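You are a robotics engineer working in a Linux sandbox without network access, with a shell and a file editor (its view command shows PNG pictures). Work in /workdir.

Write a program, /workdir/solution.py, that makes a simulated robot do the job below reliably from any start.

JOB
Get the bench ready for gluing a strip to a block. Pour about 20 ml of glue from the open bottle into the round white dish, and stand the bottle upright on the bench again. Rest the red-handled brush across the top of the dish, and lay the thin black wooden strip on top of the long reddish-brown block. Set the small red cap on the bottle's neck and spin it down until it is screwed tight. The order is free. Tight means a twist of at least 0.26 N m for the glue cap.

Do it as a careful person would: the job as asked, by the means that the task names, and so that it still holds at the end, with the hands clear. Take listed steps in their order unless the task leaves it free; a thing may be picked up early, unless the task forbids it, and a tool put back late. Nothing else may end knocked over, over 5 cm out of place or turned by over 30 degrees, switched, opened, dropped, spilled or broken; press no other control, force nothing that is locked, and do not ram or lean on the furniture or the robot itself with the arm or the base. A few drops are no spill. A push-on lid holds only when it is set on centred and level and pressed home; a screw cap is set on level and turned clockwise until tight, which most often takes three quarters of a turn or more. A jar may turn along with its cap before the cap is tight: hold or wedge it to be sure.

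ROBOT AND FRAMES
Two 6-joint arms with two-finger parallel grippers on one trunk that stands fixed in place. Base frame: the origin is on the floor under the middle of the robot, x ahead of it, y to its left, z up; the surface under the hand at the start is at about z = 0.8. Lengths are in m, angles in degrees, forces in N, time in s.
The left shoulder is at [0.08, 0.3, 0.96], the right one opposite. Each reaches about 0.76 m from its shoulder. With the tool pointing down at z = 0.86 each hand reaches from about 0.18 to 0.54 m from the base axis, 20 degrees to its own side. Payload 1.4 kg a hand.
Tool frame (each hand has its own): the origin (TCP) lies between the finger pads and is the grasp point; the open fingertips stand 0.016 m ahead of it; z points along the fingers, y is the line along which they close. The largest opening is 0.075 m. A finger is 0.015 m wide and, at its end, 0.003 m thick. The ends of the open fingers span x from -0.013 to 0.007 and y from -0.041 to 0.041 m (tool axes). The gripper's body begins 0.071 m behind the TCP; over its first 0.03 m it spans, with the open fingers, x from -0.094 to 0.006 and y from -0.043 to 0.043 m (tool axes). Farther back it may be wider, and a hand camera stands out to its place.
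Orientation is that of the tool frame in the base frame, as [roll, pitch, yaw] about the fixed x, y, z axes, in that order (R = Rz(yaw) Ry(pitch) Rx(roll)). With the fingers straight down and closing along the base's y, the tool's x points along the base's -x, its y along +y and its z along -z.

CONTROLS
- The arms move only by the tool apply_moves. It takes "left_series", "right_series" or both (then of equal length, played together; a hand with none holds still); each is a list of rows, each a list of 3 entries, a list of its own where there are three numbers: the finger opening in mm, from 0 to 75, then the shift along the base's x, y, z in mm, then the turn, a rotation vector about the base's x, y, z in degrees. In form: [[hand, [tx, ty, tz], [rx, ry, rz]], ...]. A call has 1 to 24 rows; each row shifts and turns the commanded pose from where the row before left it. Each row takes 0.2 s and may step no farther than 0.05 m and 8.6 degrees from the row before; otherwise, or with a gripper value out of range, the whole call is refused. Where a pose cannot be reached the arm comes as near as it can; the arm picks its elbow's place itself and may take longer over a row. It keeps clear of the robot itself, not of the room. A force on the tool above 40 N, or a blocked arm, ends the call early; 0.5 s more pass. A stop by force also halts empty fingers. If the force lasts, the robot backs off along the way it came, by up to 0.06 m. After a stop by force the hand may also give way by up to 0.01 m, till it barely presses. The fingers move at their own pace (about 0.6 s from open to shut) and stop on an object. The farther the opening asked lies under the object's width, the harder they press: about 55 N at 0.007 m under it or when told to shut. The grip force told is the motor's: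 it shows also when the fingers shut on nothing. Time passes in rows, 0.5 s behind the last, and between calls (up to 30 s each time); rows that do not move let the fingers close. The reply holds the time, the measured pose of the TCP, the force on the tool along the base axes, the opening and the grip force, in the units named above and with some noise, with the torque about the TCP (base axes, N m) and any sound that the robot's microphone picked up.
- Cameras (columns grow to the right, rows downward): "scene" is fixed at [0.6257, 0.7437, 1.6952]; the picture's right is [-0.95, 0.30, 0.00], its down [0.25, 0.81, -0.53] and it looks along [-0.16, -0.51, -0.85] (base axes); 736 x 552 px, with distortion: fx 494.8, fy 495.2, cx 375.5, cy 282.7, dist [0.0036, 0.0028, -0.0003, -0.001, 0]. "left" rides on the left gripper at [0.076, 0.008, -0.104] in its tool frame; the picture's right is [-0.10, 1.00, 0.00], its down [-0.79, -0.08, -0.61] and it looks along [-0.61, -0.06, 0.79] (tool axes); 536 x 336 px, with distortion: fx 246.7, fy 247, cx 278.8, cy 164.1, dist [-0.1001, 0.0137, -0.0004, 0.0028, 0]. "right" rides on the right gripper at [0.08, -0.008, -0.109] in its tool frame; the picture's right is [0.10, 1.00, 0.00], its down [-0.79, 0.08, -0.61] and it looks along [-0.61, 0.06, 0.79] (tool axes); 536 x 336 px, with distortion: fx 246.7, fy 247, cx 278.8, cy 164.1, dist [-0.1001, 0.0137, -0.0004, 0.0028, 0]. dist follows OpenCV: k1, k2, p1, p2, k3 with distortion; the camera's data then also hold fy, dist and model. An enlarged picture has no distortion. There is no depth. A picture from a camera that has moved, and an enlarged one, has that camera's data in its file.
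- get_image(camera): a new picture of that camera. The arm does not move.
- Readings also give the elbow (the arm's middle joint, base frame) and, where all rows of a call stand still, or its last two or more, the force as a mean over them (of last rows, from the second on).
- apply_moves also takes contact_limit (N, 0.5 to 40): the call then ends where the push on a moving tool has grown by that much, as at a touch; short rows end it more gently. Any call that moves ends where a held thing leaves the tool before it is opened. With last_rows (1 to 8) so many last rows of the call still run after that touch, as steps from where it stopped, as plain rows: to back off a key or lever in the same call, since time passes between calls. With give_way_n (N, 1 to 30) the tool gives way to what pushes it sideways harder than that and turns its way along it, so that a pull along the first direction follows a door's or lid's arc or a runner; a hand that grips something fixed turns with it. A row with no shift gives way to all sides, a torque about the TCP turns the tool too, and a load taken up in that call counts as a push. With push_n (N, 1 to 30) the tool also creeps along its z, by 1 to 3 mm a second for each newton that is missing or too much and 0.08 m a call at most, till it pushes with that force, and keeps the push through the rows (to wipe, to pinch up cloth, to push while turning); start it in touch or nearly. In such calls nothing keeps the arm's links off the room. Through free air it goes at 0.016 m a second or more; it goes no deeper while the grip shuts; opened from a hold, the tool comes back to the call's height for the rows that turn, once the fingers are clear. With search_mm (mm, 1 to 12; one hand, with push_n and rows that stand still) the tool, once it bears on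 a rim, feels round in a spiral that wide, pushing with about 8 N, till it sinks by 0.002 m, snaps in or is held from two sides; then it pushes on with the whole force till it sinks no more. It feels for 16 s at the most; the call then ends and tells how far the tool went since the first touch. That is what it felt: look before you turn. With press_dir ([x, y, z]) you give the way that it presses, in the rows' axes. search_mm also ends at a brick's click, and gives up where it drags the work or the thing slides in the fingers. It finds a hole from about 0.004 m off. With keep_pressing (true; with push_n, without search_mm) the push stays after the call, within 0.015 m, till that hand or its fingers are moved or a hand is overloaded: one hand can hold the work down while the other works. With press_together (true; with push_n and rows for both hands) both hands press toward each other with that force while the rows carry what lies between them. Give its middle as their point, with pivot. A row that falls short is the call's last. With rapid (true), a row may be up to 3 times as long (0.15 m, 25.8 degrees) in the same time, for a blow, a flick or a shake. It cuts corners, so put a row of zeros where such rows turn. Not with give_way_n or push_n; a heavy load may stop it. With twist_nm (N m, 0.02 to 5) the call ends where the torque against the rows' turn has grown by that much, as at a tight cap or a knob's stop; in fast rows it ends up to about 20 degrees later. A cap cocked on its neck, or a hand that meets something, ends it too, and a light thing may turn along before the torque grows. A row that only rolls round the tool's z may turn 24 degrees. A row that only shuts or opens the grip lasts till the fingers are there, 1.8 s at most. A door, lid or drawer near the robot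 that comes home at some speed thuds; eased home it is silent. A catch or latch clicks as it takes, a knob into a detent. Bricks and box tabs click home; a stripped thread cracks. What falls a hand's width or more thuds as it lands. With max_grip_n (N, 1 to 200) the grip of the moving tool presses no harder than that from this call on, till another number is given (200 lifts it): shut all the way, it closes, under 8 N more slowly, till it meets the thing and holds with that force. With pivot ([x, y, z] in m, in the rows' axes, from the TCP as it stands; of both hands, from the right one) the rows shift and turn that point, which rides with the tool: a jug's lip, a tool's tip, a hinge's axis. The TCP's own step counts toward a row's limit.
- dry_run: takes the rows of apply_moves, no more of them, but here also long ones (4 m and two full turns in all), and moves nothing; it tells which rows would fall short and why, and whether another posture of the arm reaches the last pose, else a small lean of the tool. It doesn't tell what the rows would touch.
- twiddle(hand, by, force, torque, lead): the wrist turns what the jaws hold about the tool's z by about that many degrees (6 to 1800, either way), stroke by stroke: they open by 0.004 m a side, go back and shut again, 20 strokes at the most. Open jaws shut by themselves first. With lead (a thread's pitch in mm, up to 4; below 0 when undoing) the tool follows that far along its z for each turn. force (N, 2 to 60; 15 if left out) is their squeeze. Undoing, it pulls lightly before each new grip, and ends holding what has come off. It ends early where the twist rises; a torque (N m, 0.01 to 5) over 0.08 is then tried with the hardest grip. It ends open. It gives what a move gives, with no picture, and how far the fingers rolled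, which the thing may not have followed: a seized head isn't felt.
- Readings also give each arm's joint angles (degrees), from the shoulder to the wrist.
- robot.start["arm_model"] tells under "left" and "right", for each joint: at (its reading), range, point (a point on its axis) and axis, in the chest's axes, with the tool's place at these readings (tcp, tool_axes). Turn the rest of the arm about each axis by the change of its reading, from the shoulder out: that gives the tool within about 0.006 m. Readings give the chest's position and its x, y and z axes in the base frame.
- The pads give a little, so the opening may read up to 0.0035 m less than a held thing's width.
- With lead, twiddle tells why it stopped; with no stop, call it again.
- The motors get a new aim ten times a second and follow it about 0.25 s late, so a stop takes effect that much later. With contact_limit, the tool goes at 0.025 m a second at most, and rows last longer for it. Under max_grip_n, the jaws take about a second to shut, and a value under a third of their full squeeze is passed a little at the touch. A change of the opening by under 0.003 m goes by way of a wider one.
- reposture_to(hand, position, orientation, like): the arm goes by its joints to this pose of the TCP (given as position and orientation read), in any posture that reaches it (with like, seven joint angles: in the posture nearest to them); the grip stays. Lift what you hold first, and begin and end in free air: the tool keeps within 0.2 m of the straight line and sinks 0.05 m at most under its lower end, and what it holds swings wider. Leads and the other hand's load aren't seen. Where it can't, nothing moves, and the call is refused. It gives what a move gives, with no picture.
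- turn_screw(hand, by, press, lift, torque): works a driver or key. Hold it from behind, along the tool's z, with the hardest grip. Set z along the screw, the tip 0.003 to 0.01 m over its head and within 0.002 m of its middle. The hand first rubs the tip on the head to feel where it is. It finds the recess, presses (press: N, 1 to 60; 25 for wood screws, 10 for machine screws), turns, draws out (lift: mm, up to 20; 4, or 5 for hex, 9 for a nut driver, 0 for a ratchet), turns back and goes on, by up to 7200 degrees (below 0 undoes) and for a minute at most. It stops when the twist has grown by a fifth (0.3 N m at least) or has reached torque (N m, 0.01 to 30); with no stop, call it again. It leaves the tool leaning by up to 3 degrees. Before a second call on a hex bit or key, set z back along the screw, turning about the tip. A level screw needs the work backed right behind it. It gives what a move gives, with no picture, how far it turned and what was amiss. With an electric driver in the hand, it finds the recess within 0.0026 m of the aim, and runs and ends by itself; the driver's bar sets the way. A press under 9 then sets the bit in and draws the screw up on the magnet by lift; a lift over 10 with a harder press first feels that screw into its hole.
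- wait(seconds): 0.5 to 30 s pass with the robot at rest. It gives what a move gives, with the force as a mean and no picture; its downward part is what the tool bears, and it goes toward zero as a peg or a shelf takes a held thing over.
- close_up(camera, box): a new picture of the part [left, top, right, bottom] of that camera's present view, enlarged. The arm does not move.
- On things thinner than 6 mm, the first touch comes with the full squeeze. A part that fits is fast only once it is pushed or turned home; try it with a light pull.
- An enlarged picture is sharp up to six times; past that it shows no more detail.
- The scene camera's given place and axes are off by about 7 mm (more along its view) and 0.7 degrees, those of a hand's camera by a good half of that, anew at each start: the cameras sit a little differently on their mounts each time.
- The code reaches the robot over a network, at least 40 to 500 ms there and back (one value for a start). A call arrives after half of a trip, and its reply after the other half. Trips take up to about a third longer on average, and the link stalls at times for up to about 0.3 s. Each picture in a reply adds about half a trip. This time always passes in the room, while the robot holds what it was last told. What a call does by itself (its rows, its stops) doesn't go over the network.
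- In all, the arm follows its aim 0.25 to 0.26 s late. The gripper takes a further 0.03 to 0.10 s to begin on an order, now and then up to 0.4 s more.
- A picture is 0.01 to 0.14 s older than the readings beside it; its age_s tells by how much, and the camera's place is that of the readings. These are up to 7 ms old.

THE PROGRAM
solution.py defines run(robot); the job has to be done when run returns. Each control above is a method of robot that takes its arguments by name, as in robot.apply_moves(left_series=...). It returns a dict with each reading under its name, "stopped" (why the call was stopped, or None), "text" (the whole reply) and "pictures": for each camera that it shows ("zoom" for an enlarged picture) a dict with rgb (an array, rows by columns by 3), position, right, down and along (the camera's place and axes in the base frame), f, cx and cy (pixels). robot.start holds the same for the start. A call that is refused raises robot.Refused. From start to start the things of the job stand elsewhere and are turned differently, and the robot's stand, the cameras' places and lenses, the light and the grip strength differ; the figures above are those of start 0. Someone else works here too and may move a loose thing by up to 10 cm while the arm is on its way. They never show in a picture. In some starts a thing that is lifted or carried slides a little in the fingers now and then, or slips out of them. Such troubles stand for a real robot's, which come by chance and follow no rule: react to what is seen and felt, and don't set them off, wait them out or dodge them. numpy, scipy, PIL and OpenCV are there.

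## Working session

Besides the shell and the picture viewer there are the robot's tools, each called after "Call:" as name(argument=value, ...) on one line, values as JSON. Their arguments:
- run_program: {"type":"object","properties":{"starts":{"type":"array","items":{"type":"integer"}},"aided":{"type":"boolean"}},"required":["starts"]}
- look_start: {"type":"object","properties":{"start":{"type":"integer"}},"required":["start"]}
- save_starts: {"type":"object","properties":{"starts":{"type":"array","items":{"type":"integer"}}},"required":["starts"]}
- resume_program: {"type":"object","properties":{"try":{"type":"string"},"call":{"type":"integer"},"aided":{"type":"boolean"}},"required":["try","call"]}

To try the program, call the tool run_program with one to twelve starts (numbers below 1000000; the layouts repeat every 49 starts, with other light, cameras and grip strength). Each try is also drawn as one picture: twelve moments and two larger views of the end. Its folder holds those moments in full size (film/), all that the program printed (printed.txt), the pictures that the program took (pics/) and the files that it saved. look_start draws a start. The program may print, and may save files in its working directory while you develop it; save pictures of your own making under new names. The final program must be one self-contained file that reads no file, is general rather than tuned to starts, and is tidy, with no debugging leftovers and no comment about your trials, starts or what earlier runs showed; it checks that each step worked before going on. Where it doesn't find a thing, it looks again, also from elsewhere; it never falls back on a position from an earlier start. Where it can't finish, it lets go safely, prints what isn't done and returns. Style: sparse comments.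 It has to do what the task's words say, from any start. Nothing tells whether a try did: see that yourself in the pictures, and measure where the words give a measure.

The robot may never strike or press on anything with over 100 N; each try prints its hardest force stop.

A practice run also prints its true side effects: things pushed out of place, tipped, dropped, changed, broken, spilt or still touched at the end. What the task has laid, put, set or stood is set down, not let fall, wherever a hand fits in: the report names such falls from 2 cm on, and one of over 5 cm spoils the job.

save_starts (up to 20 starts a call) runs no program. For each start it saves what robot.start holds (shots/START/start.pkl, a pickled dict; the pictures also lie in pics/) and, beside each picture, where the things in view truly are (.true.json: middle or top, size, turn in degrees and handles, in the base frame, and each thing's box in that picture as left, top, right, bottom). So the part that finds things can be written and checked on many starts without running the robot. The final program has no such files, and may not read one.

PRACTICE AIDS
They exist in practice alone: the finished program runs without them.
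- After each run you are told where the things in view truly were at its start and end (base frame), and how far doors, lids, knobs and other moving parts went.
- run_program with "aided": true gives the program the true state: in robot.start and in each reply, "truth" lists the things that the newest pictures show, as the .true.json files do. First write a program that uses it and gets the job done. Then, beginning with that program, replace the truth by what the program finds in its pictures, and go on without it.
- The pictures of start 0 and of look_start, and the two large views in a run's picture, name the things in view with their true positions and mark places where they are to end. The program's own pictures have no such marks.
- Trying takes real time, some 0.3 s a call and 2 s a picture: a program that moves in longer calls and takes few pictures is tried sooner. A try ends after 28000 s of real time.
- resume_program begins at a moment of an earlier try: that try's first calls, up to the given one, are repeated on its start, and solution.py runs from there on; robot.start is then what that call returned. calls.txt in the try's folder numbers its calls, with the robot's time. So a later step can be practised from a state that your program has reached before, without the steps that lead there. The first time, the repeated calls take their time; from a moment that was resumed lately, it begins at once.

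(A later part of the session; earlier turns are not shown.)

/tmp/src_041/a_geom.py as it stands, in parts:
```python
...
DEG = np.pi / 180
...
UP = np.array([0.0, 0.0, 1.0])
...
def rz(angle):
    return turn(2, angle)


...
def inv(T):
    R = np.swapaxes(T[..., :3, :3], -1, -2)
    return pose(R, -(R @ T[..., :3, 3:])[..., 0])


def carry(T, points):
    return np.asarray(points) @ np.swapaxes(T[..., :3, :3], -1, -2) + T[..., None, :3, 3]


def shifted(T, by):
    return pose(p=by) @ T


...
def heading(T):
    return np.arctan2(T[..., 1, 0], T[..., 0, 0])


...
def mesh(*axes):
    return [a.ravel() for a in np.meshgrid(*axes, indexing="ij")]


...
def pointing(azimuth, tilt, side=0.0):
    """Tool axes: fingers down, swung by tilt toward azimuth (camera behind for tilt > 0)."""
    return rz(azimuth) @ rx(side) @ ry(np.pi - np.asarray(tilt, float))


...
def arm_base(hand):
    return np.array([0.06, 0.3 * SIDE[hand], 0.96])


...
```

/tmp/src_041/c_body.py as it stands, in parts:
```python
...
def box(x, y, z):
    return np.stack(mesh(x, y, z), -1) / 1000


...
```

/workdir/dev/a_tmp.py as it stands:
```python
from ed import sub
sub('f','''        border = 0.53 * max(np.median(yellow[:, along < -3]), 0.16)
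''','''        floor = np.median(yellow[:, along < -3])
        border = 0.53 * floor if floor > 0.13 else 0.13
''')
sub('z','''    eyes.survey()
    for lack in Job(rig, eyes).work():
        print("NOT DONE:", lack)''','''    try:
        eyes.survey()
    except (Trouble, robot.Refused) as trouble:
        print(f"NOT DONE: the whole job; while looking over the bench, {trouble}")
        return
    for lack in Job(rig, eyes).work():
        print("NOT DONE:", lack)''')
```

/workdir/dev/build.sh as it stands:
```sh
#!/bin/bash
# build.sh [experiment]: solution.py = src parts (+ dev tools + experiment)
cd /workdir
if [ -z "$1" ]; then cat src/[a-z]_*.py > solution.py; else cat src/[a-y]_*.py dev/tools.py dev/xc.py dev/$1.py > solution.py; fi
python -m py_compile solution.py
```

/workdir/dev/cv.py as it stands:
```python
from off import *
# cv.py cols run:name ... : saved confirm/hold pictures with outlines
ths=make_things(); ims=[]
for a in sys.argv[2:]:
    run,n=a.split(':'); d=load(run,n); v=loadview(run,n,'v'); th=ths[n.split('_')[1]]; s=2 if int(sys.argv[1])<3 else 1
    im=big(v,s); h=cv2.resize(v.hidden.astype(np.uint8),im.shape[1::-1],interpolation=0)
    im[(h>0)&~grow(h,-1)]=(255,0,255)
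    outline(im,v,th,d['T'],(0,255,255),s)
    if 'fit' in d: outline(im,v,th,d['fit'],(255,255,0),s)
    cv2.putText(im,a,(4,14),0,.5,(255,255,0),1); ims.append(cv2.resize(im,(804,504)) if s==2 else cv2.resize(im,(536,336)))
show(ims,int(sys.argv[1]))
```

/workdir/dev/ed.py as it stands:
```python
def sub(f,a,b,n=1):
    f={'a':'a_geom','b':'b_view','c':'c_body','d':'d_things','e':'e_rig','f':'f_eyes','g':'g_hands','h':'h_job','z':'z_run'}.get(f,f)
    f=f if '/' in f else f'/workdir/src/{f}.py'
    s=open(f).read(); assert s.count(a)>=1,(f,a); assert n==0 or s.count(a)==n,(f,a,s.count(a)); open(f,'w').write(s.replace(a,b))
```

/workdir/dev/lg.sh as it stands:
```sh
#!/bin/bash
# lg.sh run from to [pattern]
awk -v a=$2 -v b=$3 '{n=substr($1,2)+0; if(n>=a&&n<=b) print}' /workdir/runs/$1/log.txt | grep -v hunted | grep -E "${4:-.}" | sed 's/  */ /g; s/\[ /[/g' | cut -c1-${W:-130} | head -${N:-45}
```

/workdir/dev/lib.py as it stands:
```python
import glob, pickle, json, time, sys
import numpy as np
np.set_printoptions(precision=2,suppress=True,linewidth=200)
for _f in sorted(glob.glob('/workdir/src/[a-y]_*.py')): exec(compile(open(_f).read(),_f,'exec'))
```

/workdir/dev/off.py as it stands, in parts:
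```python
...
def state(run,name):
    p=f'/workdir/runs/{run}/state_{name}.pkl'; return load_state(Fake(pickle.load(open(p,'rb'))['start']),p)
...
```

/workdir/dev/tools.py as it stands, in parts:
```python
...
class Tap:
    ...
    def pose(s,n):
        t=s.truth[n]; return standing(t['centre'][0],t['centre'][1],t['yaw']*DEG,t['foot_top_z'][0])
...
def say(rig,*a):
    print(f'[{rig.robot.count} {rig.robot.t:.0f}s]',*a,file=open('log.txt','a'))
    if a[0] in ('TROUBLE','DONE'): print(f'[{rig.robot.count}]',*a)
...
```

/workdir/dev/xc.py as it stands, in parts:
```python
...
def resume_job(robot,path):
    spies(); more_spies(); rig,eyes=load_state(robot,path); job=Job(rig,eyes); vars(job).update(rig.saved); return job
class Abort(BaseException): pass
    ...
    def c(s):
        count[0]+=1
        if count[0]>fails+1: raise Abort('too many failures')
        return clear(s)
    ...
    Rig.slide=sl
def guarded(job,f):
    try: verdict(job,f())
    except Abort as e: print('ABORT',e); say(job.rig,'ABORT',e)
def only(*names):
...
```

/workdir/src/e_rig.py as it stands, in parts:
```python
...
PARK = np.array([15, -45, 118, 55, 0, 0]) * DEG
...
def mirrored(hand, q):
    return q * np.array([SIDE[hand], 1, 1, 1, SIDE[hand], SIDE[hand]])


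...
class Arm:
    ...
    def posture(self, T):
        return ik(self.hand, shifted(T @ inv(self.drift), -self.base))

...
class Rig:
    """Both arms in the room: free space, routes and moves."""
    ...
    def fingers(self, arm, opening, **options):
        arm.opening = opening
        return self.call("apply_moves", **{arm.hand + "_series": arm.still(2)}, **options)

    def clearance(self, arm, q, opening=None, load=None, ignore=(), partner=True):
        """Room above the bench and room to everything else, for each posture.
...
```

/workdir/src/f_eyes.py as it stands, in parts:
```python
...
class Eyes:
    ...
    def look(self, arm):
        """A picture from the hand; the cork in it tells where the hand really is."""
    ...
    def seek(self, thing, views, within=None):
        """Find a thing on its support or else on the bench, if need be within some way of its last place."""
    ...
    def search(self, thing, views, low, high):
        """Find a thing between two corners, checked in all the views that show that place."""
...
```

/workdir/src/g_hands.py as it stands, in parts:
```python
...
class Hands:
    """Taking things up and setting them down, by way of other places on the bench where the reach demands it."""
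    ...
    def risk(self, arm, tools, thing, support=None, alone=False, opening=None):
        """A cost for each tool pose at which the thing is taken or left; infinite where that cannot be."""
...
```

```bash
cd /workdir/dev; cat > a_tmp2.py <<'E'
from ed import sub
sub('f','''        if best[1] is not None:
            thing.T, thing.lost = best[1], False
        return''','''        for view in views:
            view.maps.clear()
        if best[1] is not None:
            thing.T, thing.lost = best[1], False
        return''')
sub('f','''            self.seek(thing, tiles + views)
        return tiles + views
''','''            self.seek(thing, tiles + views)
''')
E
python a_tmp2.py; ./build.sh x18; time python a_tmp.py; sed -n '279,287p;308,314p;332,339p' ../runs/046_start54/calls.txt | tr '\n' ';'; echo; W=170 N=50 ./lg.sh 046_start11 296 362 "grasp|seek|pull|FAIL|BEGIN"; grep survey ../runs/046_start11/log.txt | cut -c1-330
```

```text
13 [(550, 736), (550, 736)] 164
bottle 259
dish 259
block 259
brush 259
cap 259
strip 259
felt 259
0 34 []
279 583.6 s get_image;280 587.1 s apply_moves;281 587.6 s get_image;282 593.2 s apply_moves;283 598.7 s apply_moves;284 600.4 s wait;285 600.9 s get_image;286 601.8 s close_up;287 603.8 s apply_moves;308 651.5 s get_image;309 654.9 s apply_moves;310 655.4 s get_image;311 659.6 s apply_moves;312 661.3 s wait;313 661.8 s get_image;314 662.9 s close_up;332 705.5 s get_image;333 708.4 s apply_moves;334 709.9 s apply_moves;335 710.5 s get_image;336 715.6 s apply_moves;337 717.2 s wait;338 717.6 s get_image;339 718.7 s close_up;
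[298 524s] BEGIN rest_brush
[310 554s] seek brush True [-0.8 4. 0. ] -1d lean 0/0
[310 554s] pulled brush [0.75 0.34 0.8 ] [-0.8 4. 0. ] -1d lean 0/0
[313 560s] pulled brush [0.75 0.34 0.8 ] [-0.8 4. 0. ] -1d lean 0/0
[322 577s] seek brush False [-1.8 0.9 0. ] 0d lean 0/0
[322 577s] pulled brush [0.76 0.34 0.8 ] [-1.8 0.9 0. ] 0d lean 0/0
[336 604s] seek brush True [0.3 3.6 0. ] -1d lean 0/0
[336 604s] pulled brush [0.78 0.34 0.8 ] [0.3 3.6 0. ] -1d lean 0/0
[348 629s] seek brush True [-0.1 3. 0. ] -1d lean 0/0
[348 629s] pulled brush [0.79 0.34 0.8 ] [-0.1 3. 0. ] -1d lean 0/0
[360 656s] seek brush True [0.4 3.1 0. ] -2d lean 0/0
[360 656s] pulled brush [0.8 0.34 0.8 ] [0.4 3.1 0. ] -2d lean 0/0
[360 656s] FAILED rest_brush the brush is out of reach
[361 663s] BEGIN rest_brush
[361 663s] FAILED rest_brush the brush is out of reach
[361 663s] BEGIN rest_brush
[361 663s] FAILED rest_brush the brush is out of reach
[361 663s] BEGIN rest_brush
[361 663s] FAILED rest_brush the brush is out of reach
[361 663s] BEGIN rest_brush
[361 663s] FAILED rest_brush the brush is out of reach
[361 663s] BEGIN rest_brush
[361 663s] FAILED rest_brush the brush is out of reach
[19 25s] survey bottle [ 2.4 -1.2  0. ] lean 0/0 | dish [ 1.2 -0.1  0.5] lean 0/0 | block [ 1.5 -0.   0. ] 0d lean 0/0 | brush [-0.1  1.9  0. ] -0d lean 0/0 | cap [ 1.9 -0.6  0. ] lean 0/0 | strip [ 1.3 -0.3  0.5] -0d lean 0/0 | felt [ 1.5 -0.2  0. ] 0d lean 0/0
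real	0m6.957s
user	0m6.068s
sys	0m0.441s
```

View /workdir/runs/046_start11/film.png

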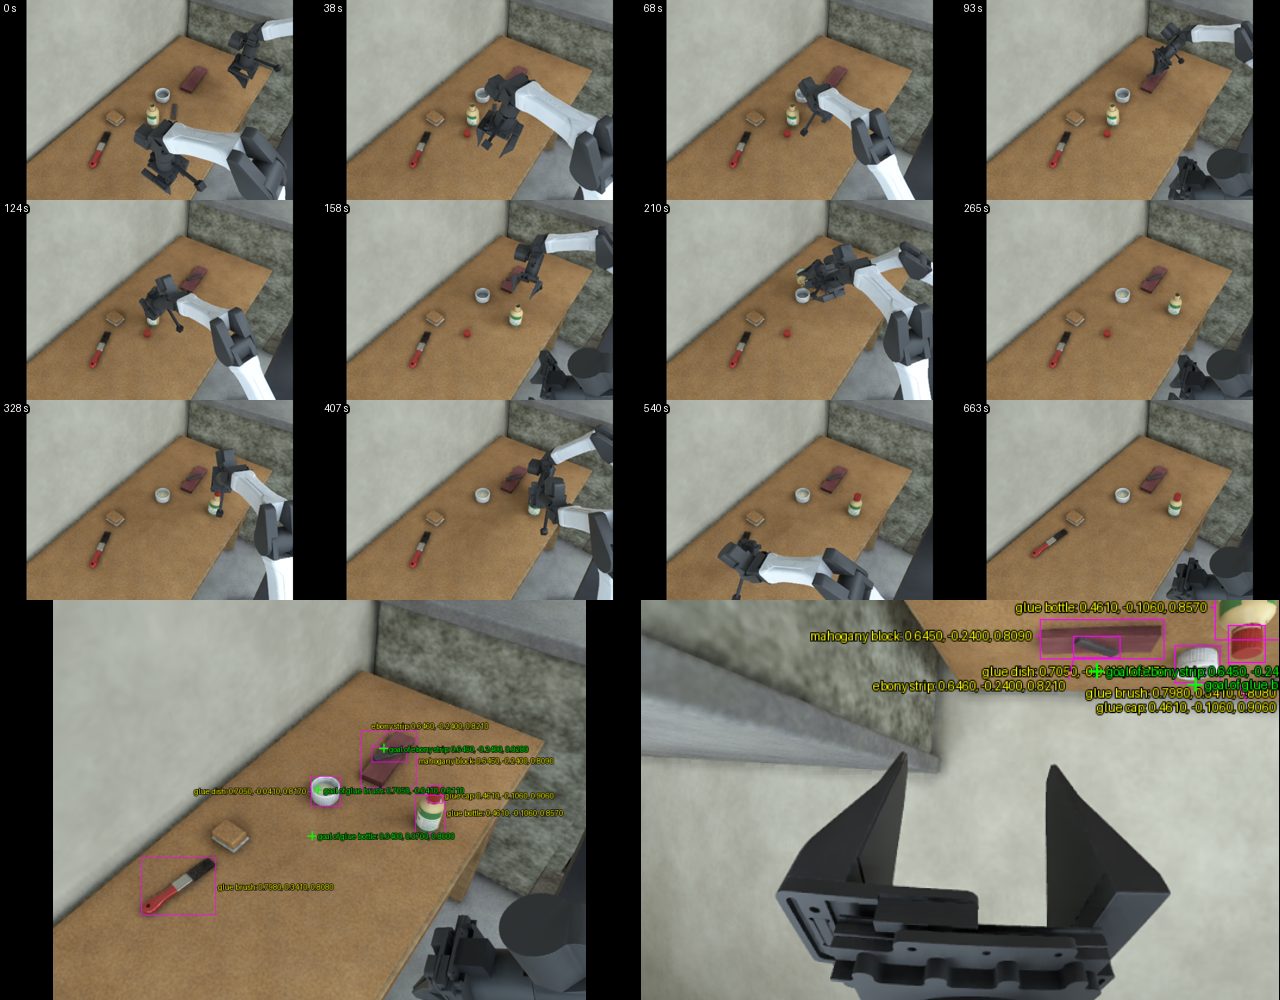

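```bash
cd /workdir/dev; cat ../src/c_body.py; cat > t22.py <<'E'
from off import *
rig,eyes=state('046_start11','298_rest_brush'); H=Hands(rig,eyes); arm=rig.arms['left']; print(arm.offset/DEG,arm.base,rig.high)
for a in rig.arms.values(): a.reading=mirrored(a.hand,PARK)-a.offset
for t in rig.things.values(): t.T=None
for roll in (0,30,60,75,90,105):
    out=[]
    for tilt in (40,45,50,55,60,65,70):
        az,r=mesh(np.arange(-40,41,5)*DEG,np.arange(.6,.76,.005))
        R=pointing(az,tilt*DEG+0*az)@rz(roll*DEG); tips=R@box([-7,7],[-4,4],[16]).T
        shut=pose(R,0.002*UP-tips[np.arange(len(R)),:,np.argmin(tips[:,2],1)])
        T=shifted(shut,np.c_[.08+r,.3+0*r,.8+0*r]); c=H.risk(arm,T,None,opening=.002)
        fl=rig.clearance(arm,arm.posture(T[len(T)//2-16:][:1]),.002,(None,None))[0][0]
        out.append(f'{r[c<np.inf].max(initial=0):.3f}({fl*1000:3.0f})')
    print(roll,*out)
E
python t22.py
```

```text
# ---------------------------------------------------------------- the robot's shape

# Slices of a finger: z, far edge in x, thickness. Its near edge is at x = 0.007.
FINGER = np.array([[16, -7, 3], [8, -15, 4.5], [0, -23, 6], [-8, -31, 8.5], [-19, -42, 13], [-32, -56, 19],
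                   [-46, -94, 25], [-64, -94, 25]]) / 1000
TIP = np.array([0.0065, 0.0017, 0.0157])


def box(x, y, z):
    return np.stack(mesh(x, y, z), -1) / 1000


def gripper_parts(opening):
    """Convex pieces of the hand in the tool frame."""
    parts = [box([-94, 4], [-46, 46], [-88, -64]), box([-76, -12], [-31, 31], [-200, -88]),
             box([-94, 7], [-opening * 500 - 25, opening * 500 + 25], [-72, -57])]
    for side in (1, -1):
        slices = [[[x, side * (opening / 2 + y), z] for x in (0.007, far) for y in (0, thick)] for z, far, thick in FINGER]
        parts += [np.array(a + b) for a, b in zip(slices, slices[1:])]
    return parts


def gripper_spheres(opening, lens):
    """Rows of centre and radius that cover the hand and its camera, the fingertips first."""
    spheres = []
    for z, far, thick in FINGER:
        count = int((0.007 - far) / (0.007 + 0.2 * (0.016 - z))) + 2
        spheres += [[x, side * (opening / 2 + y), z, 0] for side in (1, -1) for x in np.linspace(far, 0.007, count)
                    for y in ((0, thick) if z < 0.01 else (thick / 2,))]
    spheres += [[x, y, -0.076, 0.012] for x in (-0.08, -0.055, -0.03, -0.006) for y in (-0.036, -0.012, 0.012, 0.036)]
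    spheres += [[-0.044, 0, z, 0.031] for z in (-0.105, -0.13, -0.155, -0.178)] + [[-0.082, 0, -0.1, 0.018]]
    spheres += [[x, 0, -0.12, 0.011] for x in (0.0, 0.02, 0.04, 0.06)]
    return np.array(spheres + [[*(lens + [0.007, 0, -0.009]), 0.019]])


def link_spheres(hand, q):
    """Centres (per posture) and radii that cover the arm from the wrist to the shoulder."""
    shoulder, elbow, pitch, centre, W, _ = links(hand, q)
    motor = -W[..., 0]
    spheres = [(centre + 0.05 * motor, 0.035), (centre + 0.066 * motor, 0.035), ((centre + pitch) / 2, 0.036), (pitch, 0.042)]
    spheres += [(elbow + t * (pitch - elbow), 0.046) for t in (0, 0.2, 0.4, 0.6, 0.8)]
    spheres += [(shoulder + t * (elbow - shoulder), 0.045) for t in (0.66, 0.33)]
    return np.stack([centre for centre, _ in spheres], -2), [radius for _, radius in spheres]


def find_fingertips(views, expected):
    """Pixels of the two open fingertips: what stays dark while the cork passes behind."""
    warm = []
    for view in views:
        level = view.rgb[..., 0].astype(np.float32) - view.rgb[..., 2]
        cork = view.colour("cork")
        around = cv2.GaussianBlur(level * cork, (0, 0), 12) / (cv2.GaussianBlur(cork, (0, 0), 12) + 0.01)
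        near = cv2.GaussianBlur(cork, (0, 0), 12) > 0.15
        warm.append(np.where(near, np.clip(level / np.maximum(around, 15), 0, 1), np.nan).astype(np.float32))
    warm = np.sort(np.nan_to_num(warm), 0)[-2 if len(views) > 2 else -1:].mean(0)
    tips = []
    for u, v in np.round(expected).astype(int):
        patch = cv2.resize(warm[v - 30:v + 45, u - 35:u + 35], None, fx=4, fy=4, interpolation=cv2.INTER_CUBIC)
        count, labels, stats, _ = cv2.connectedComponentsWithStats((patch < 0.5).astype(np.uint8))
        if count < 2:
            return None
        rows, columns = np.nonzero(labels == 1 + np.argmax(stats[1:, 4]))
        top = rows <= rows.min() + 5
        if rows.min() == 0 or np.ptp(columns[top]) > 40:
            return None
        tips.append([u - 35 + (columns[top].mean() - 1.5) / 4, v - 30 + (rows.min() - 2) / 4])
    return np.array(tips)


[-0.    0.24  0.4   1.1  -0.08  1.53] [ 0.01 -0.    0.  ] [0.93 0.69]
0 0.635(  7) 0.655(  7) 0.675(  7) 0.000( -6) 0.000(-20) 0.000(-33) 0.000(-47)
30 0.645(  7) 0.665(  8) 0.685(  8) 0.705(  8) 0.000( -5) 0.000(-18) 0.000(-31)
60 0.665(  8) 0.685(  8) 0.705(  8) 0.720(  8) 0.735(  8) 0.745(  6) 0.000(  1)
75 0.680(  8) 0.695(  8) 0.715(  8) 0.730(  8) 0.740(  7) 0.750(  4) 0.000( -4)
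90 0.690(  8) 0.705(  8) 0.720(  8) 0.735(  8) 0.745(  7) 0.000( -0) 0.000( -9)
105 0.695(  8) 0.710(  8) 0.725(  7) 0.000(  2) 0.000( -7) 0.000(-16) 0.000(-25)
```

```bash
cd /workdir/dev; cat > a_tmp2.py <<'E'
from ed import sub
sub('g','''np.array([0, 25, 40, 48, 55]) * DEG, np.arange(-60, 61, 30) * DEG)''','''np.array([0, 25, 40, 48, 55]) * DEG, np.arange(-80, 81, 40) * DEG)''')
sub('g','''            distance = np.linalg.norm(passed[-1, :, :3, 3] - arm_base(arm.hand), axis=1)
''','''            distance, now = (np.linalg.norm(T[..., :3, 3] - arm_base(arm.hand), axis=-1) for T in (passed[-1], thing.T))
''')
sub('g','np.where(free, np.minimum(after','np.where(free & (distance < now), np.minimum(after')
sub('g','"""Slide a flat thing that no grip reaches to a better place with the shut fingers."""','"""Draw a flat thing that no grip reaches nearer with the shut fingers."""')
E
python a_tmp2.py; cat > x20.py <<'E'
def run(robot):
    job=resume_job(robot,'/workdir/runs/046_start11/state_298_rest_brush.pkl'); rig=job.rig
    sl=Rig.slide
    def s(r,arm,T,speed=.6,rest=0,touching=False):
        was=arm.T; b=rig.things['brush']; sl(r,arm,T,speed,rest,touching)
        if touching and speed==.2:
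            print(r.robot.count,'rake from',carry(inv(b.T),was[:3,3])*1000,'to',carry(inv(b.T),T[:3,3])*1000,'got',carry(inv(b.T),arm.T[:3,3])*1000,'z',T[:3,2],'x',T[:3,0],r.robot.last['left_ft_force']); job.eyes.look(arm); print(r.robot.truth['brush']['centre'],r.robot.truth['brush']['yaw'])
    Rig.slide=s
    guarded(job,job.rest_brush)
E
./build.sh x20
```

```text
(no output)
```

Call:
resume_program(try="046_start11", call=298, aided=true)

```text
start 11: the program crashed; ended at 524 s after 0 calls; force stops 0; side effects: none; picture: runs/048_start11/film.png
truly, at the start (base frame, m): glue bottle middle [0.654, 0.099, 0.857], turned 96.0 degrees; glue dish middle [0.705, -0.041, 0.817], turned -46.0 degrees; cork-faced assembly bench top [0.64, 0.07, 0.8], turned -180.0 degrees; glue brush middle [0.743, 0.335, 0.808], turned -67.0 degrees; ebony strip middle [0.61, -0.003, 0.803], turned -60.0 degrees; mahogany block middle [0.645, -0.24, 0.809], turned -86.0 degrees; glue cap middle [0.631, 0.17, 0.812], turned -180.0 degrees; felt buffing block middle [0.801, 0.19, 0.815], turned -180.0 degrees
truly, at the end (base frame, m): glue bottle middle [0.461, -0.106, 0.857], turned 107.0 degrees; glue dish middle [0.705, -0.041, 0.817], turned -46.0 degrees; cork-faced assembly bench top [0.64, 0.07, 0.8], turned -180.0 degrees; glue brush middle [0.743, 0.335, 0.808], turned -67.0 degrees; ebony strip middle [0.646, -0.24, 0.821], turned -122.0 degrees; mahogany block middle [0.645, -0.24, 0.809], turned -86.0 degrees; glue cap middle [0.461, -0.106, 0.906], turned -142.0 degrees; felt buffing block middle [0.801, 0.19, 0.815], turned -180.0 degrees
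Traceback (most recent call last):
  File "solution.py", line 2178, in run
    guarded(job,job.rest_brush)
    ~~~~~~~^^^^^^^^^^^^^^^^^^^^
  File "solution.py", line 2162, in guarded
    try: verdict(job,f())
                     ~^^
  File "solution.py", line 2121, in g
    try: f(s)
         ~^^^
  File "solution.py", line 1709, in rest_brush
    self.hands.lay(self.brush, self.dish, self.brush_goals)
    ~~~~~~~~~~~~~~^^^^^^^^^^^^^^^^^^^^^^^^^^^^^^^^^^^^^^^^^
  File "solution.py", line 1661, in lay
    self.put(self.fetch(thing, finish), goals, support)
             ~~~~~~~~~~^^^^^^^^^^^^^^^
  File "solution.py", line 1478, in fetch
    self.rake(thing)
    ~~~~~~~~~^^^^^^^
  File "solution.py", line 2070, in g
    r=f(s,*a,**k); after(s,r,*a,**k); return r
  File "solution.py", line 1514, in rake
    raise Trouble(f"the {thing.name} is out of reach")
<run_path>.Trouble: the brush is out of reach
```

```bash
cd /workdir/dev; cat > t22.py <<'E'
from off import *
rig,eyes=state('046_start11','298_rest_brush'); H=Hands(rig,eyes); arm=rig.arms['left']; th=rig.things['brush']
for a in rig.arms.values(): a.reading=mirrored(a.hand,PARK)-a.offset
print(th.place,heading(th.T)/DEG)
azimuth,tilt,roll=mesh(np.arange(0,360,15)*DEG,np.array([0,25,40,48,55,62])*DEG,np.arange(-80,81,40)*DEG)
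R=pointing(azimuth,tilt)@rz(roll); tips=R@box([-7,7],[-4,4],[16]).T
shut=pose(R,0.002*UP-tips[np.arange(len(R)),:,np.argmin(tips[:,2],1)])
for along in (-63,-50,-33,0,33):
  for beh in (25,30,35,42,50,60):
    S=shifted(shut,carry(th.T,np.array([[along,beh,0]])/1000)[0]); c=H.risk(arm,S,None,opening=.002); c2=H.risk(arm,S,th,opening=.002); k=np.argmin(c)
    print(along,beh,(c2<np.inf).sum(),(c<np.inf).sum(),round(c[k],2),np.r_[azimuth[k],tilt[k],roll[k]]/DEG,end=' | ')
  print()
E
python t22.py
```

```text
[0.74 0.34 0.8 ] -67.46443822292296
-63 25 50 0 inf [  0.   0. -80.] | -63 30 43 0 inf [  0.   0. -80.] | -63 35 39 0 inf [  0.   0. -80.] | -63 42 33 1 1.76 [345.  62. -80.] | -63 50 29 7 1.31 [345.  55.  40.] | -63 60 23 8 1.09 [345.  48.  80.] | 
-50 25 47 0 inf [  0.   0. -80.] | -50 30 42 0 inf [  0.   0. -80.] | -50 35 36 0 inf [  0.   0. -80.] | -50 42 32 0 inf [  0.   0. -80.] | -50 50 28 6 1.32 [345.  55.  40.] | -50 60 20 5 1.22 [345.  48.  80.] | 
-33 25 42 0 inf [  0.   0. -80.] | -33 30 37 0 inf [  0.   0. -80.] | -33 35 33 0 inf [  0.   0. -80.] | -33 42 30 0 inf [  0.   0. -80.] | -33 50 24 5 1.41 [345.  55.  40.] | -33 60 16 2 1.64 [330.  55.  80.] | 
0 25 31 0 inf [  0.   0. -80.] | 0 30 29 0 inf [  0.   0. -80.] | 0 35 27 0 inf [  0.   0. -80.] | 0 42 24 0 inf [  0.   0. -80.] | 0 50 16 0 inf [  0.   0. -80.] | 0 60 12 0 inf [  0.   0. -80.] | 
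33 25 28 0 inf [  0.   0. -80.] | 33 30 24 0 inf [  0.   0. -80.] | 33 35 18 0 inf [  0.   0. -80.] | 33 42 13 0 inf [  0.   0. -80.] | 33 50 11 0 inf [  0.   0. -80.] | 33 60 7 0 inf [  0.   0. -80.] | 
```

```bash
cd /workdir/dev; cat > a_tmp2.py <<'E'
from ed import sub
sub('g','''        behind = -np.sign(push) * (thing.size[1] / 2 + thing.size[2] + 0.004)
        starts, ends = (shifted(shut, carry(thing.T, np.c_[along, y, 0 * y])[:, None])
                        for y in (behind, push - np.sign(push) * thing.size[1] / 2))
''','''        way = np.sign(push)[:, None, None] * thing.T[:3, 1]
        touches = shifted(shut, (thing.place + along[:, None] * thing.T[:3, 0])[:, None] - way * thing.size[1] / 2)
        starts = shifted(touches, -way * (0.004 + thing.size[2] * np.maximum(1, 1.45 * np.tan(tilt)))[:, None])
        ends = shifted(touches, way * abs(push)[:, None, None])
''')
sub('g','np.array([-0.38, -0.2, 0, 0.2, 0.38])','np.array([-0.32, -0.18, 0, 0.18, 0.32])')
E
python a_tmp2.py; ./build.sh x20
```

```text
(no output)
```

Call:
resume_program(try="046_start11", call=298, aided=true)

```text
start 11: the program crashed; ended at 577 s after 31 calls; force stops 0; side effects: glue brush tipped; picture: runs/049_start11/film.png
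truly, at the start (base frame, m): glue bottle middle [0.654, 0.099, 0.857], turned 96.0 degrees; glue dish middle [0.705, -0.041, 0.817], turned -46.0 degrees; cork-faced assembly bench top [0.64, 0.07, 0.8], turned -180.0 degrees; glue brush middle [0.743, 0.335, 0.808], turned -67.0 degrees; ebony strip middle [0.61, -0.003, 0.803], turned -60.0 degrees; mahogany block middle [0.645, -0.24, 0.809], turned -86.0 degrees; glue cap middle [0.631, 0.17, 0.812], turned -180.0 degrees; felt buffing block middle [0.801, 0.19, 0.815], turned -180.0 degrees
truly, at the end (base frame, m): glue bottle middle [0.461, -0.106, 0.857], turned 107.0 degrees; glue dish middle [0.705, -0.041, 0.817], turned -46.0 degrees; cork-faced assembly bench top [0.64, 0.07, 0.8], turned -180.0 degrees; glue brush middle [0.748, 0.251, 0.814], turned -2.0 degrees; ebony strip middle [0.646, -0.24, 0.821], turned -122.0 degrees; mahogany block middle [0.645, -0.24, 0.809], turned -86.0 degrees; felt buffing block middle [0.801, 0.19, 0.815], turned 180.0 degrees; glue cap middle [0.461, -0.106, 0.906], turned -142.0 degrees
308 rake from [[-54.99  44.22  17.12]] to [[-56.33 -72.38  17.68]] got [[-55.87 -66.58  18.16]] z [ 0.79 -0.21 -0.57] x [-0.26  0.73 -0.63] [5.4, 1.3, -2.5]
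[0.721, 0.324, 0.808] -19.0
STOP 328 apply_moves stopped in row 11 (left hand): the held thing left the tool; the commanded pose is now the measured one
Traceback (most recent call last):
  File "solution.py", line 2179, in run
    guarded(job,job.rest_brush)
    ~~~~~~~^^^^^^^^^^^^^^^^^^^^
  File "solution.py", line 2163, in guarded
    try: verdict(job,f())
                     ~^^
  File "solution.py", line 2122, in g
    try: f(s)
         ~^^^
  File "solution.py", line 1710, in rest_brush
    self.hands.lay(self.brush, self.dish, self.brush_goals)
    ~~~~~~~~~~~~~~^^^^^^^^^^^^^^^^^^^^^^^^^^^^^^^^^^^^^^^^^
  File "solution.py", line 1662, in lay
    self.put(self.fetch(thing, finish), goals, support)
    ~~~~~~~~^^^^^^^^^^^^^^^^^^^^^^^^^^^^^^^^^^^^^^^^^^^
  File "solution.py", line 1627, in put
    self.lower(arm, self.bring(arm, goals, support) @ inv(arm.hold))
                    ~~~~~~~~~~^^^^^^^^^^^^^^^^^^^^^
  File "solution.py", line 1612, in bring
    rig.travel(arm, self.clear_of(arm, goal @ inv(arm.hold), UP, 0.025), 0.45 if thing.name == "bottle" else 0.7, rest=2)
    ~~~~~~~~~~^^^^^^^^^^^^^^^^^^^^^^^^^^^^^^^^^^^^^^^^^^^^^^^^^^^^^^^^^^^^^^^^^^^^^^^^^^^^^^^^^^^^^^^^^^^^^^^^^^^^^^^^^^^
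  File "solution.py", line 1002, in travel
    return self.play({arm: path}, speed if margin > 0.01 else min(speed, 0.5), rest)
           ~~~~~~~~~^^^^^^^^^^^^^^^^^^^^^^^^^^^^^^^^^^^^^^^^^^^^^^^^^^^^^^^^^^^^^^^^
  File "solution.py", line 2129, in p
    play(s,paths,speed,rest,touching)
    ~~~~^^^^^^^^^^^^^^^^^^^^^^^^^^^^^
  File "solution.py", line 903, in play
    raise Trouble(f"a move was stopped: {stopped}")
<run_path>.Trouble: a move was stopped: stopped in row 11 (left hand): the held thing left the tool; the commanded pose is now the measured one
```

```bash
cd /workdir/dev; W=170 ./lg.sh 049_start11 298 330 "grasp|hold|seek|pull|FAIL|confirm brush"; ls ../runs/049_start11/ ../runs/049_start11/film; tail -7 ../runs/049_start11/calls.txt; python cv.py 2 $(cd ../runs/049_start11; ls h*_brush.pkl | sed 's/.pkl//; s/^/049_start11:/') 046_start54:h281_brush 046_start54:h335_brush
```

```text
[312 555s] seek brush True [-2.5 1.4 0. ] 0d lean 0/0
[312 555s] pulled brush [0.72 0.33 0.8 ] [-2.5 1.4 0. ] 0d lean 0/0
[324 569s] hold brush 0.66 change [-2.4 -2. -1.3] [-2. 2. -2.] belief [-0.8 3.4 -0. ] 3d lean 0/0 w 0.0246
[324 569s] grasp left brush tilt 50 x -3 True [-0.8 3.4 0. ] 3d lean 0/0 w 0.0246 drift [1.1 -0.7 1.1]
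[327 573s] hold brush 0.83 change [0.5 0. -0.3] [0. -1. 0.] belief [-1.1 3.4 0.4] 3d lean 1/1 w 0.0245
[329 577s] FAILED rest_brush a move was stopped: stopped in row 11 (left hand): the held thing left the tool; the commanded pose is now the measured one
../runs/049_start11/:
calls.txt
film
film.png
h324_brush.pkl
h327_brush.pkl
hang.txt
log.txt
pics
printed.txt
solution.py
state_298_rest_brush.pkl

../runs/049_start11/film:
00_524s.png
01_524s.png
02_524s.png
03_552s.png
04_552s.png
05_552s.png
06_552s.png
07_552s.png
08_552s.png
09_577s.png
10_577s.png
11_577s.png
323 569.2 s apply_moves
324 569.3 s get_image
325 571.4 s apply_moves
326 572.6 s apply_moves
327 572.6 s get_image
328 575.6 s apply_moves
329 576.8 s wait
```

View /tmp/v.png

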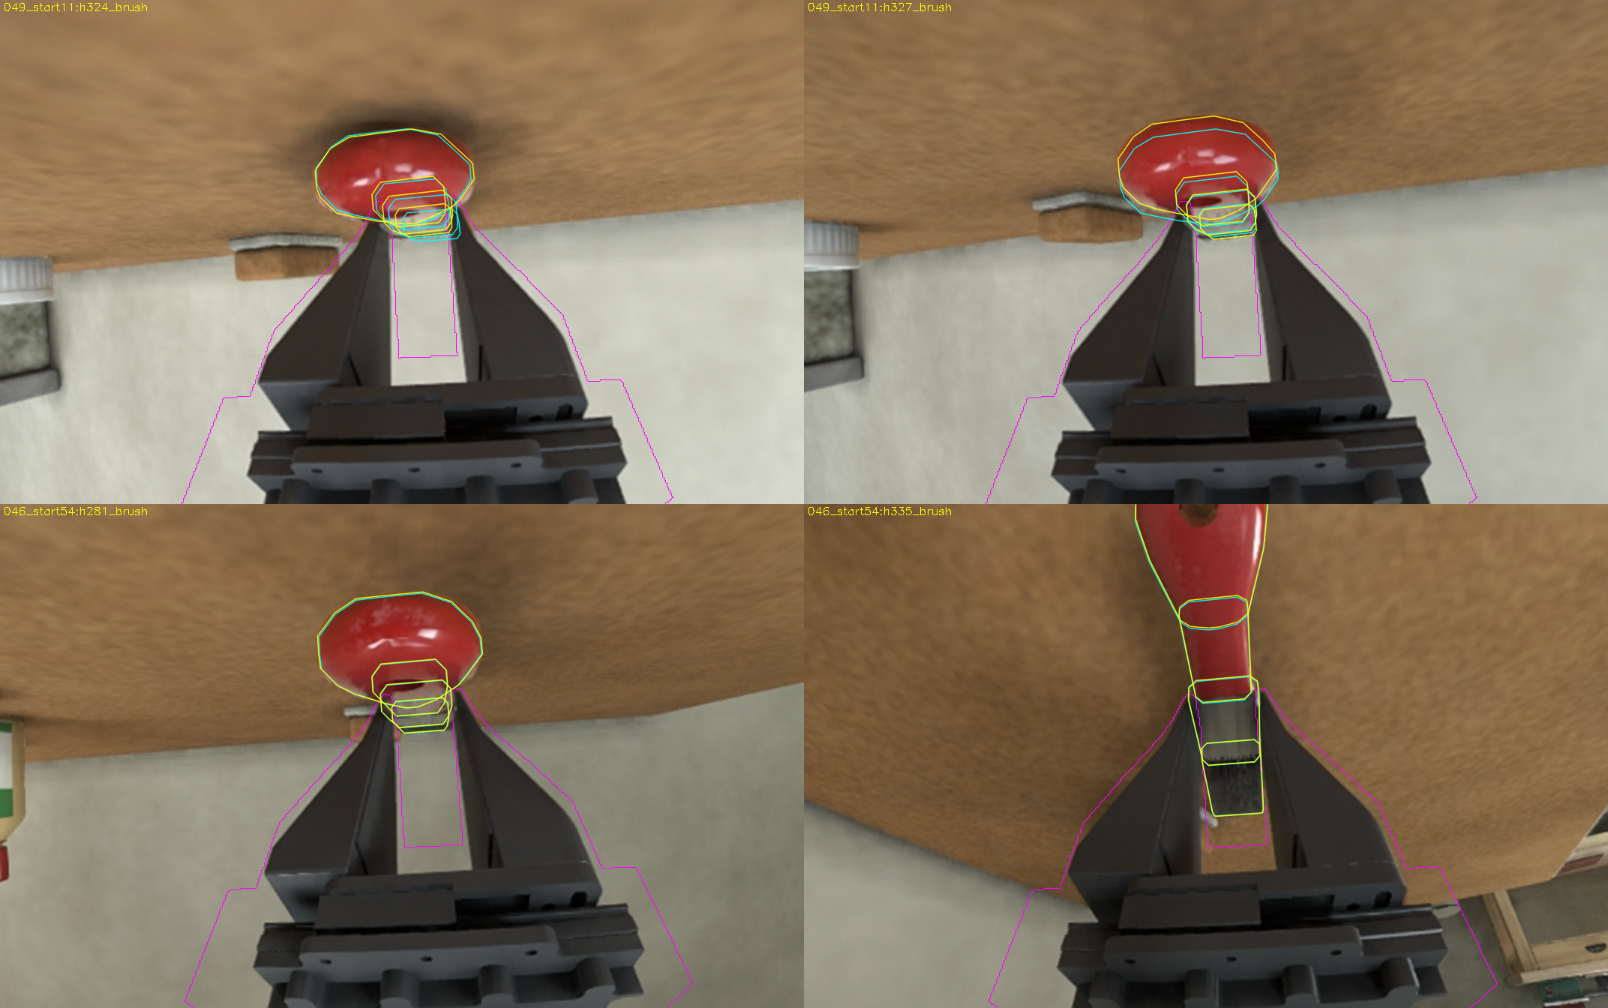

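View /workdir/runs/049_start11/film.png

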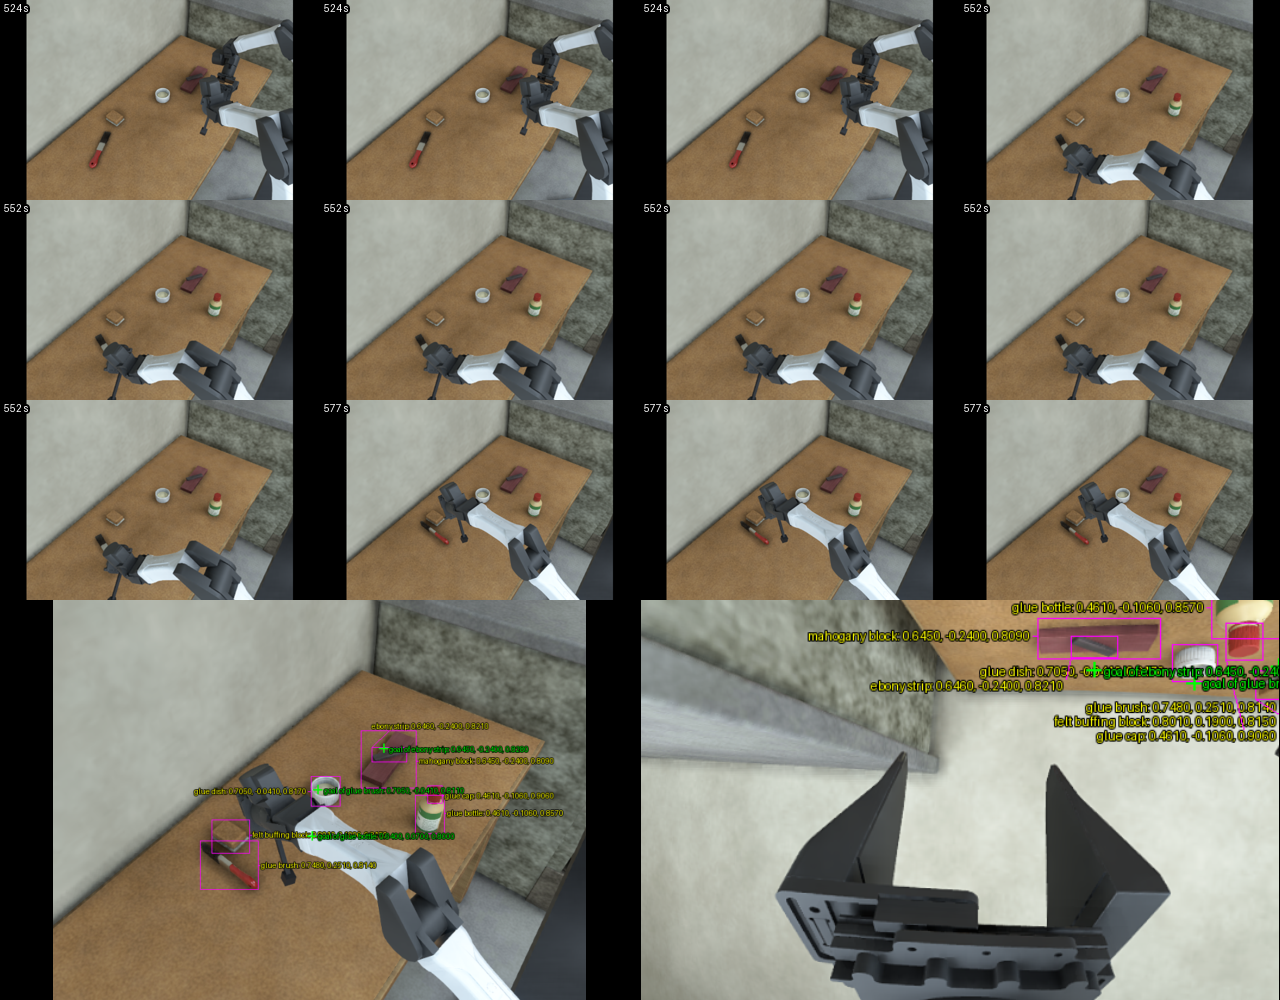

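```bash
cd /workdir/dev; for s in 11 54 85; do echo -n "$s: "; grep " hold " ../runs/046_start$s/log.txt | python -c "
import sys,re,numpy as np
for l in sys.stdin:
    m=re.search(r'^\[(\d+).*hold (\w+) (\S+) change \[(.*?)\]',l); d=np.array(m[4].split(),float)
    if abs(d).max()>3: print(m[1],m[2],m[3],d,end='; ')
print()"; done
cat > x20.py <<'E'
def run(robot):
    job=resume_job(robot,'/workdir/runs/046_start11/state_298_rest_brush.pkl'); rig=job.rig; arm=rig.arms['left']; b=job.brush
    def rep():
        r=rig.robot.last; f=r['left_gripper_force']; rig.robot.get_image(camera='left'); t=rig.robot.truth['brush']
        print(rig.robot.count,round(rig.robot.t,1),'w',arm.width,'f',f,t['centre'],t['tilt'],carry(inv(arm.T),np.array(t['centre']))[0]*1000)
    play=Rig.play
    def p(s,paths,speed=1.,rest=0,touching=False):
        if arm.held and speed>=.5 and rest==2:
            path=paths[arm]; n=len(path); rep()
            for k in range(8):
                try: play(s,{arm:path[k*n//8:(k+1)*n//8+1]},speed,0,touching)
                except Trouble: rep(); raise Abort('slipped')
                rep()
        else: play(s,paths,speed,rest,touching)
    Rig.play=p
    guarded(job,job.rest_brush)
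E
./build.sh x20
```

```text
11: 
54: 56 bottle 0.97 [ -1.6  -0.2 -18.9]; 
85: 61 bottle 0.95 [  0.6   0.  -14.6]; 
```

Call:
resume_program(try="046_start11", call=298, aided=true)

```text
start 11: the program crashed; ended at 574 s after 29 calls; force stops 0; side effects: glue brush is still touched; picture: runs/050_start11/film.png
truly, at the start (base frame, m): glue bottle middle [0.654, 0.099, 0.857], turned 96.0 degrees; glue dish middle [0.705, -0.041, 0.817], turned -46.0 degrees; cork-faced assembly bench top [0.64, 0.07, 0.8], turned -180.0 degrees; glue brush middle [0.743, 0.335, 0.808], turned -67.0 degrees; ebony strip middle [0.61, -0.003, 0.803], turned -60.0 degrees; mahogany block middle [0.645, -0.24, 0.809], turned -86.0 degrees; glue cap middle [0.631, 0.17, 0.812], turned -180.0 degrees; felt buffing block middle [0.801, 0.19, 0.815], turned -180.0 degrees
truly, at the end (base frame, m): glue bottle middle [0.461, -0.106, 0.857], turned 107.0 degrees; glue dish middle [0.705, -0.041, 0.817], turned -46.0 degrees; cork-faced assembly bench top [0.64, 0.07, 0.8], turned -180.0 degrees; glue brush middle [0.719, 0.326, 0.839], turned -17.0 degrees; ebony strip middle [0.646, -0.24, 0.821], turned -122.0 degrees; mahogany block middle [0.645, -0.24, 0.809], turned -86.0 degrees; felt buffing block middle [0.801, 0.19, 0.815], turned -180.0 degrees; glue cap middle [0.461, -0.106, 0.906], turned -142.0 degrees
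Traceback (most recent call last):
  File "solution.py", line 2186, in run
    guarded(job,job.rest_brush)
    ~~~~~~~^^^^^^^^^^^^^^^^^^^^
  File "solution.py", line 2163, in guarded
    try: verdict(job,f())
                     ~^^
  File "solution.py", line 2122, in g
    try: f(s)
         ~^^^
  File "solution.py", line 1710, in rest_brush
    self.hands.lay(self.brush, self.dish, self.brush_goals)
    ~~~~~~~~~~~~~~^^^^^^^^^^^^^^^^^^^^^^^^^^^^^^^^^^^^^^^^^
  File "solution.py", line 1662, in lay
    self.put(self.fetch(thing, finish), goals, support)
    ~~~~~~~~^^^^^^^^^^^^^^^^^^^^^^^^^^^^^^^^^^^^^^^^^^^
  File "solution.py", line 1627, in put
    self.lower(arm, self.bring(arm, goals, support) @ inv(arm.hold))
                    ~~~~~~~~~~^^^^^^^^^^^^^^^^^^^^^
  File "solution.py", line 1612, in bring
    rig.travel(arm, self.clear_of(arm, goal @ inv(arm.hold), UP, 0.025), 0.45 if thing.name == "bottle" else 0.7, rest=2)
    ~~~~~~~~~~^^^^^^^^^^^^^^^^^^^^^^^^^^^^^^^^^^^^^^^^^^^^^^^^^^^^^^^^^^^^^^^^^^^^^^^^^^^^^^^^^^^^^^^^^^^^^^^^^^^^^^^^^^^
  File "solution.py", line 1002, in travel
    return self.play({arm: path}, speed if margin > 0.01 else min(speed, 0.5), rest)
           ~~~~~~~~~^^^^^^^^^^^^^^^^^^^^^^^^^^^^^^^^^^^^^^^^^^^^^^^^^^^^^^^^^^^^^^^^
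  File "solution.py", line 2179, in p
    path=paths[arm]; n=len(path); rep()
                                  ~~~^^
  File "solution.py", line 2174, in rep
    r=rig.robot.last; f=r['left_gripper_force']; rig.robot.get_image(camera='left'); t=rig.robot.truth['brush']
                        ~^^^^^^^^^^^^^^^^^^^^^^
KeyError: 'left_gripper_force'
```

```bash
cd /workdir/dev; sed -i "s/r=rig.robot.last; f=r\['left_gripper_force'\]/r=[x for n,_,x in rig.robot.log if n=='apply_moves'][-1]; f=r['left_gripper_force']/" x20.py; ./build.sh x20; python - <<'E'
s=open('xc.py').read() if 'def guarded' in open('xc.py').read() else None
f='xc.py' if s else 'tools.py'; s=open(f).read()
s=s.replace("    except Abort as e: print('ABORT',e); say(job.rig,'ABORT',e)","    except (Abort,Trouble) as e: print('ABORT',e); say(job.rig,'ABORT',e)")
open(f,'w').write(s)
E
./build.sh x20
```

```text
(no output)
```

Call:
resume_program(try="046_start11", call=298, aided=true)

```text
start 11: the program ran to its end; ended at 600 s after 70 calls; force stops 0; side effects: none; picture: runs/051_start11/film.png
truly, at the start (base frame, m): glue bottle middle [0.654, 0.099, 0.857], turned 96.0 degrees; glue dish middle [0.705, -0.041, 0.817], turned -46.0 degrees; cork-faced assembly bench top [0.64, 0.07, 0.8], turned -180.0 degrees; glue brush middle [0.743, 0.335, 0.808], turned -67.0 degrees; ebony strip middle [0.61, -0.003, 0.803], turned -60.0 degrees; mahogany block middle [0.645, -0.24, 0.809], turned -86.0 degrees; glue cap middle [0.631, 0.17, 0.812], turned -180.0 degrees; felt buffing block middle [0.801, 0.19, 0.815], turned -180.0 degrees
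truly, at the end (base frame, m): glue bottle middle [0.461, -0.106, 0.857], turned 107.0 degrees; glue dish middle [0.705, -0.041, 0.817], turned -46.0 degrees; cork-faced assembly bench top [0.64, 0.07, 0.8], turned -180.0 degrees; glue brush middle [0.701, -0.04, 0.842], turned -33.0 degrees; ebony strip middle [0.646, -0.24, 0.821], turned -122.0 degrees; mahogany block middle [0.645, -0.24, 0.809], turned -86.0 degrees; glue cap middle [0.461, -0.106, 0.906], turned -142.0 degrees; felt buffing block middle [0.801, 0.19, 0.815], turned -180.0 degrees
325 570.6 w 0.0246 f 36.1 [0.72, 0.324, 0.837] 0 [4.76 0.29 9.25]
327 572.1 w 0.0246 f 36.6 [0.721, 0.324, 0.859] 0 [5.   0.19 9.56]
329 573.3 w 0.0246 f 36.0 [0.729, 0.294, 0.873] 2 [4.17 0.34 7.55]
331 574.8 w 0.0246 f 36.6 [0.738, 0.234, 0.867] 3 [3.51 1.43 7.57]
333 576.2 w 0.0246 f 35.6 [0.741, 0.17, 0.869] 4 [5.29 1.   7.96]
335 577.7 w 0.0246 f 36.3 [0.737, 0.107, 0.866] 7 [5.26 1.42 7.83]
337 579.1 w 0.0246 f 36.3 [0.727, 0.043, 0.871] 9 [6.91 1.82 7.03]
339 580.5 w 0.0246 f 35.9 [0.71, -0.021, 0.87] 11 [8.65 2.65 6.32]
341 581.5 w 0.0246 f 36.0 [0.705, -0.035, 0.865] 12 [9.77 3.07 7.98]
343 581.5 w 0.0246 f 36.0 [0.705, -0.035, 0.865] 12 [ 6.73 -0.27 11.11]
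345 583.2 w 0.0246 f 34.8 [0.704, -0.035, 0.86] 12 [ 7.83 -2.38 11.94]
347 584.0 w 0.0246 f 35.4 [0.703, -0.036, 0.863] 12 [ 8.95 -0.31 12.03]
349 584.8 w 0.0246 f 35.5 [0.703, -0.036, 0.863] 12 [ 9.16 -0.88 12.26]
351 585.6 w 0.0246 f 35.5 [0.7, -0.035, 0.863] 11 [ 9.28  0.19 11.28]
353 586.5 w 0.0246 f 35.5 [0.7, -0.036, 0.869] 11 [ 8.13 -0.45 10.46]
355 587.3 w 0.0246 f 35.7 [0.701, -0.038, 0.875] 12 [ 8.58 -0.51 11.19]
357 588.1 w 0.0246 f 35.0 [0.698, -0.037, 0.874] 11 [ 9.02 -0.36  9.26]
359 589.0 w 0.0246 f 35.4 [0.699, -0.038, 0.871] 11 [ 8.55 -0.78 10.29]
lacks None poured 18.3 cpu 6 wall 121
```

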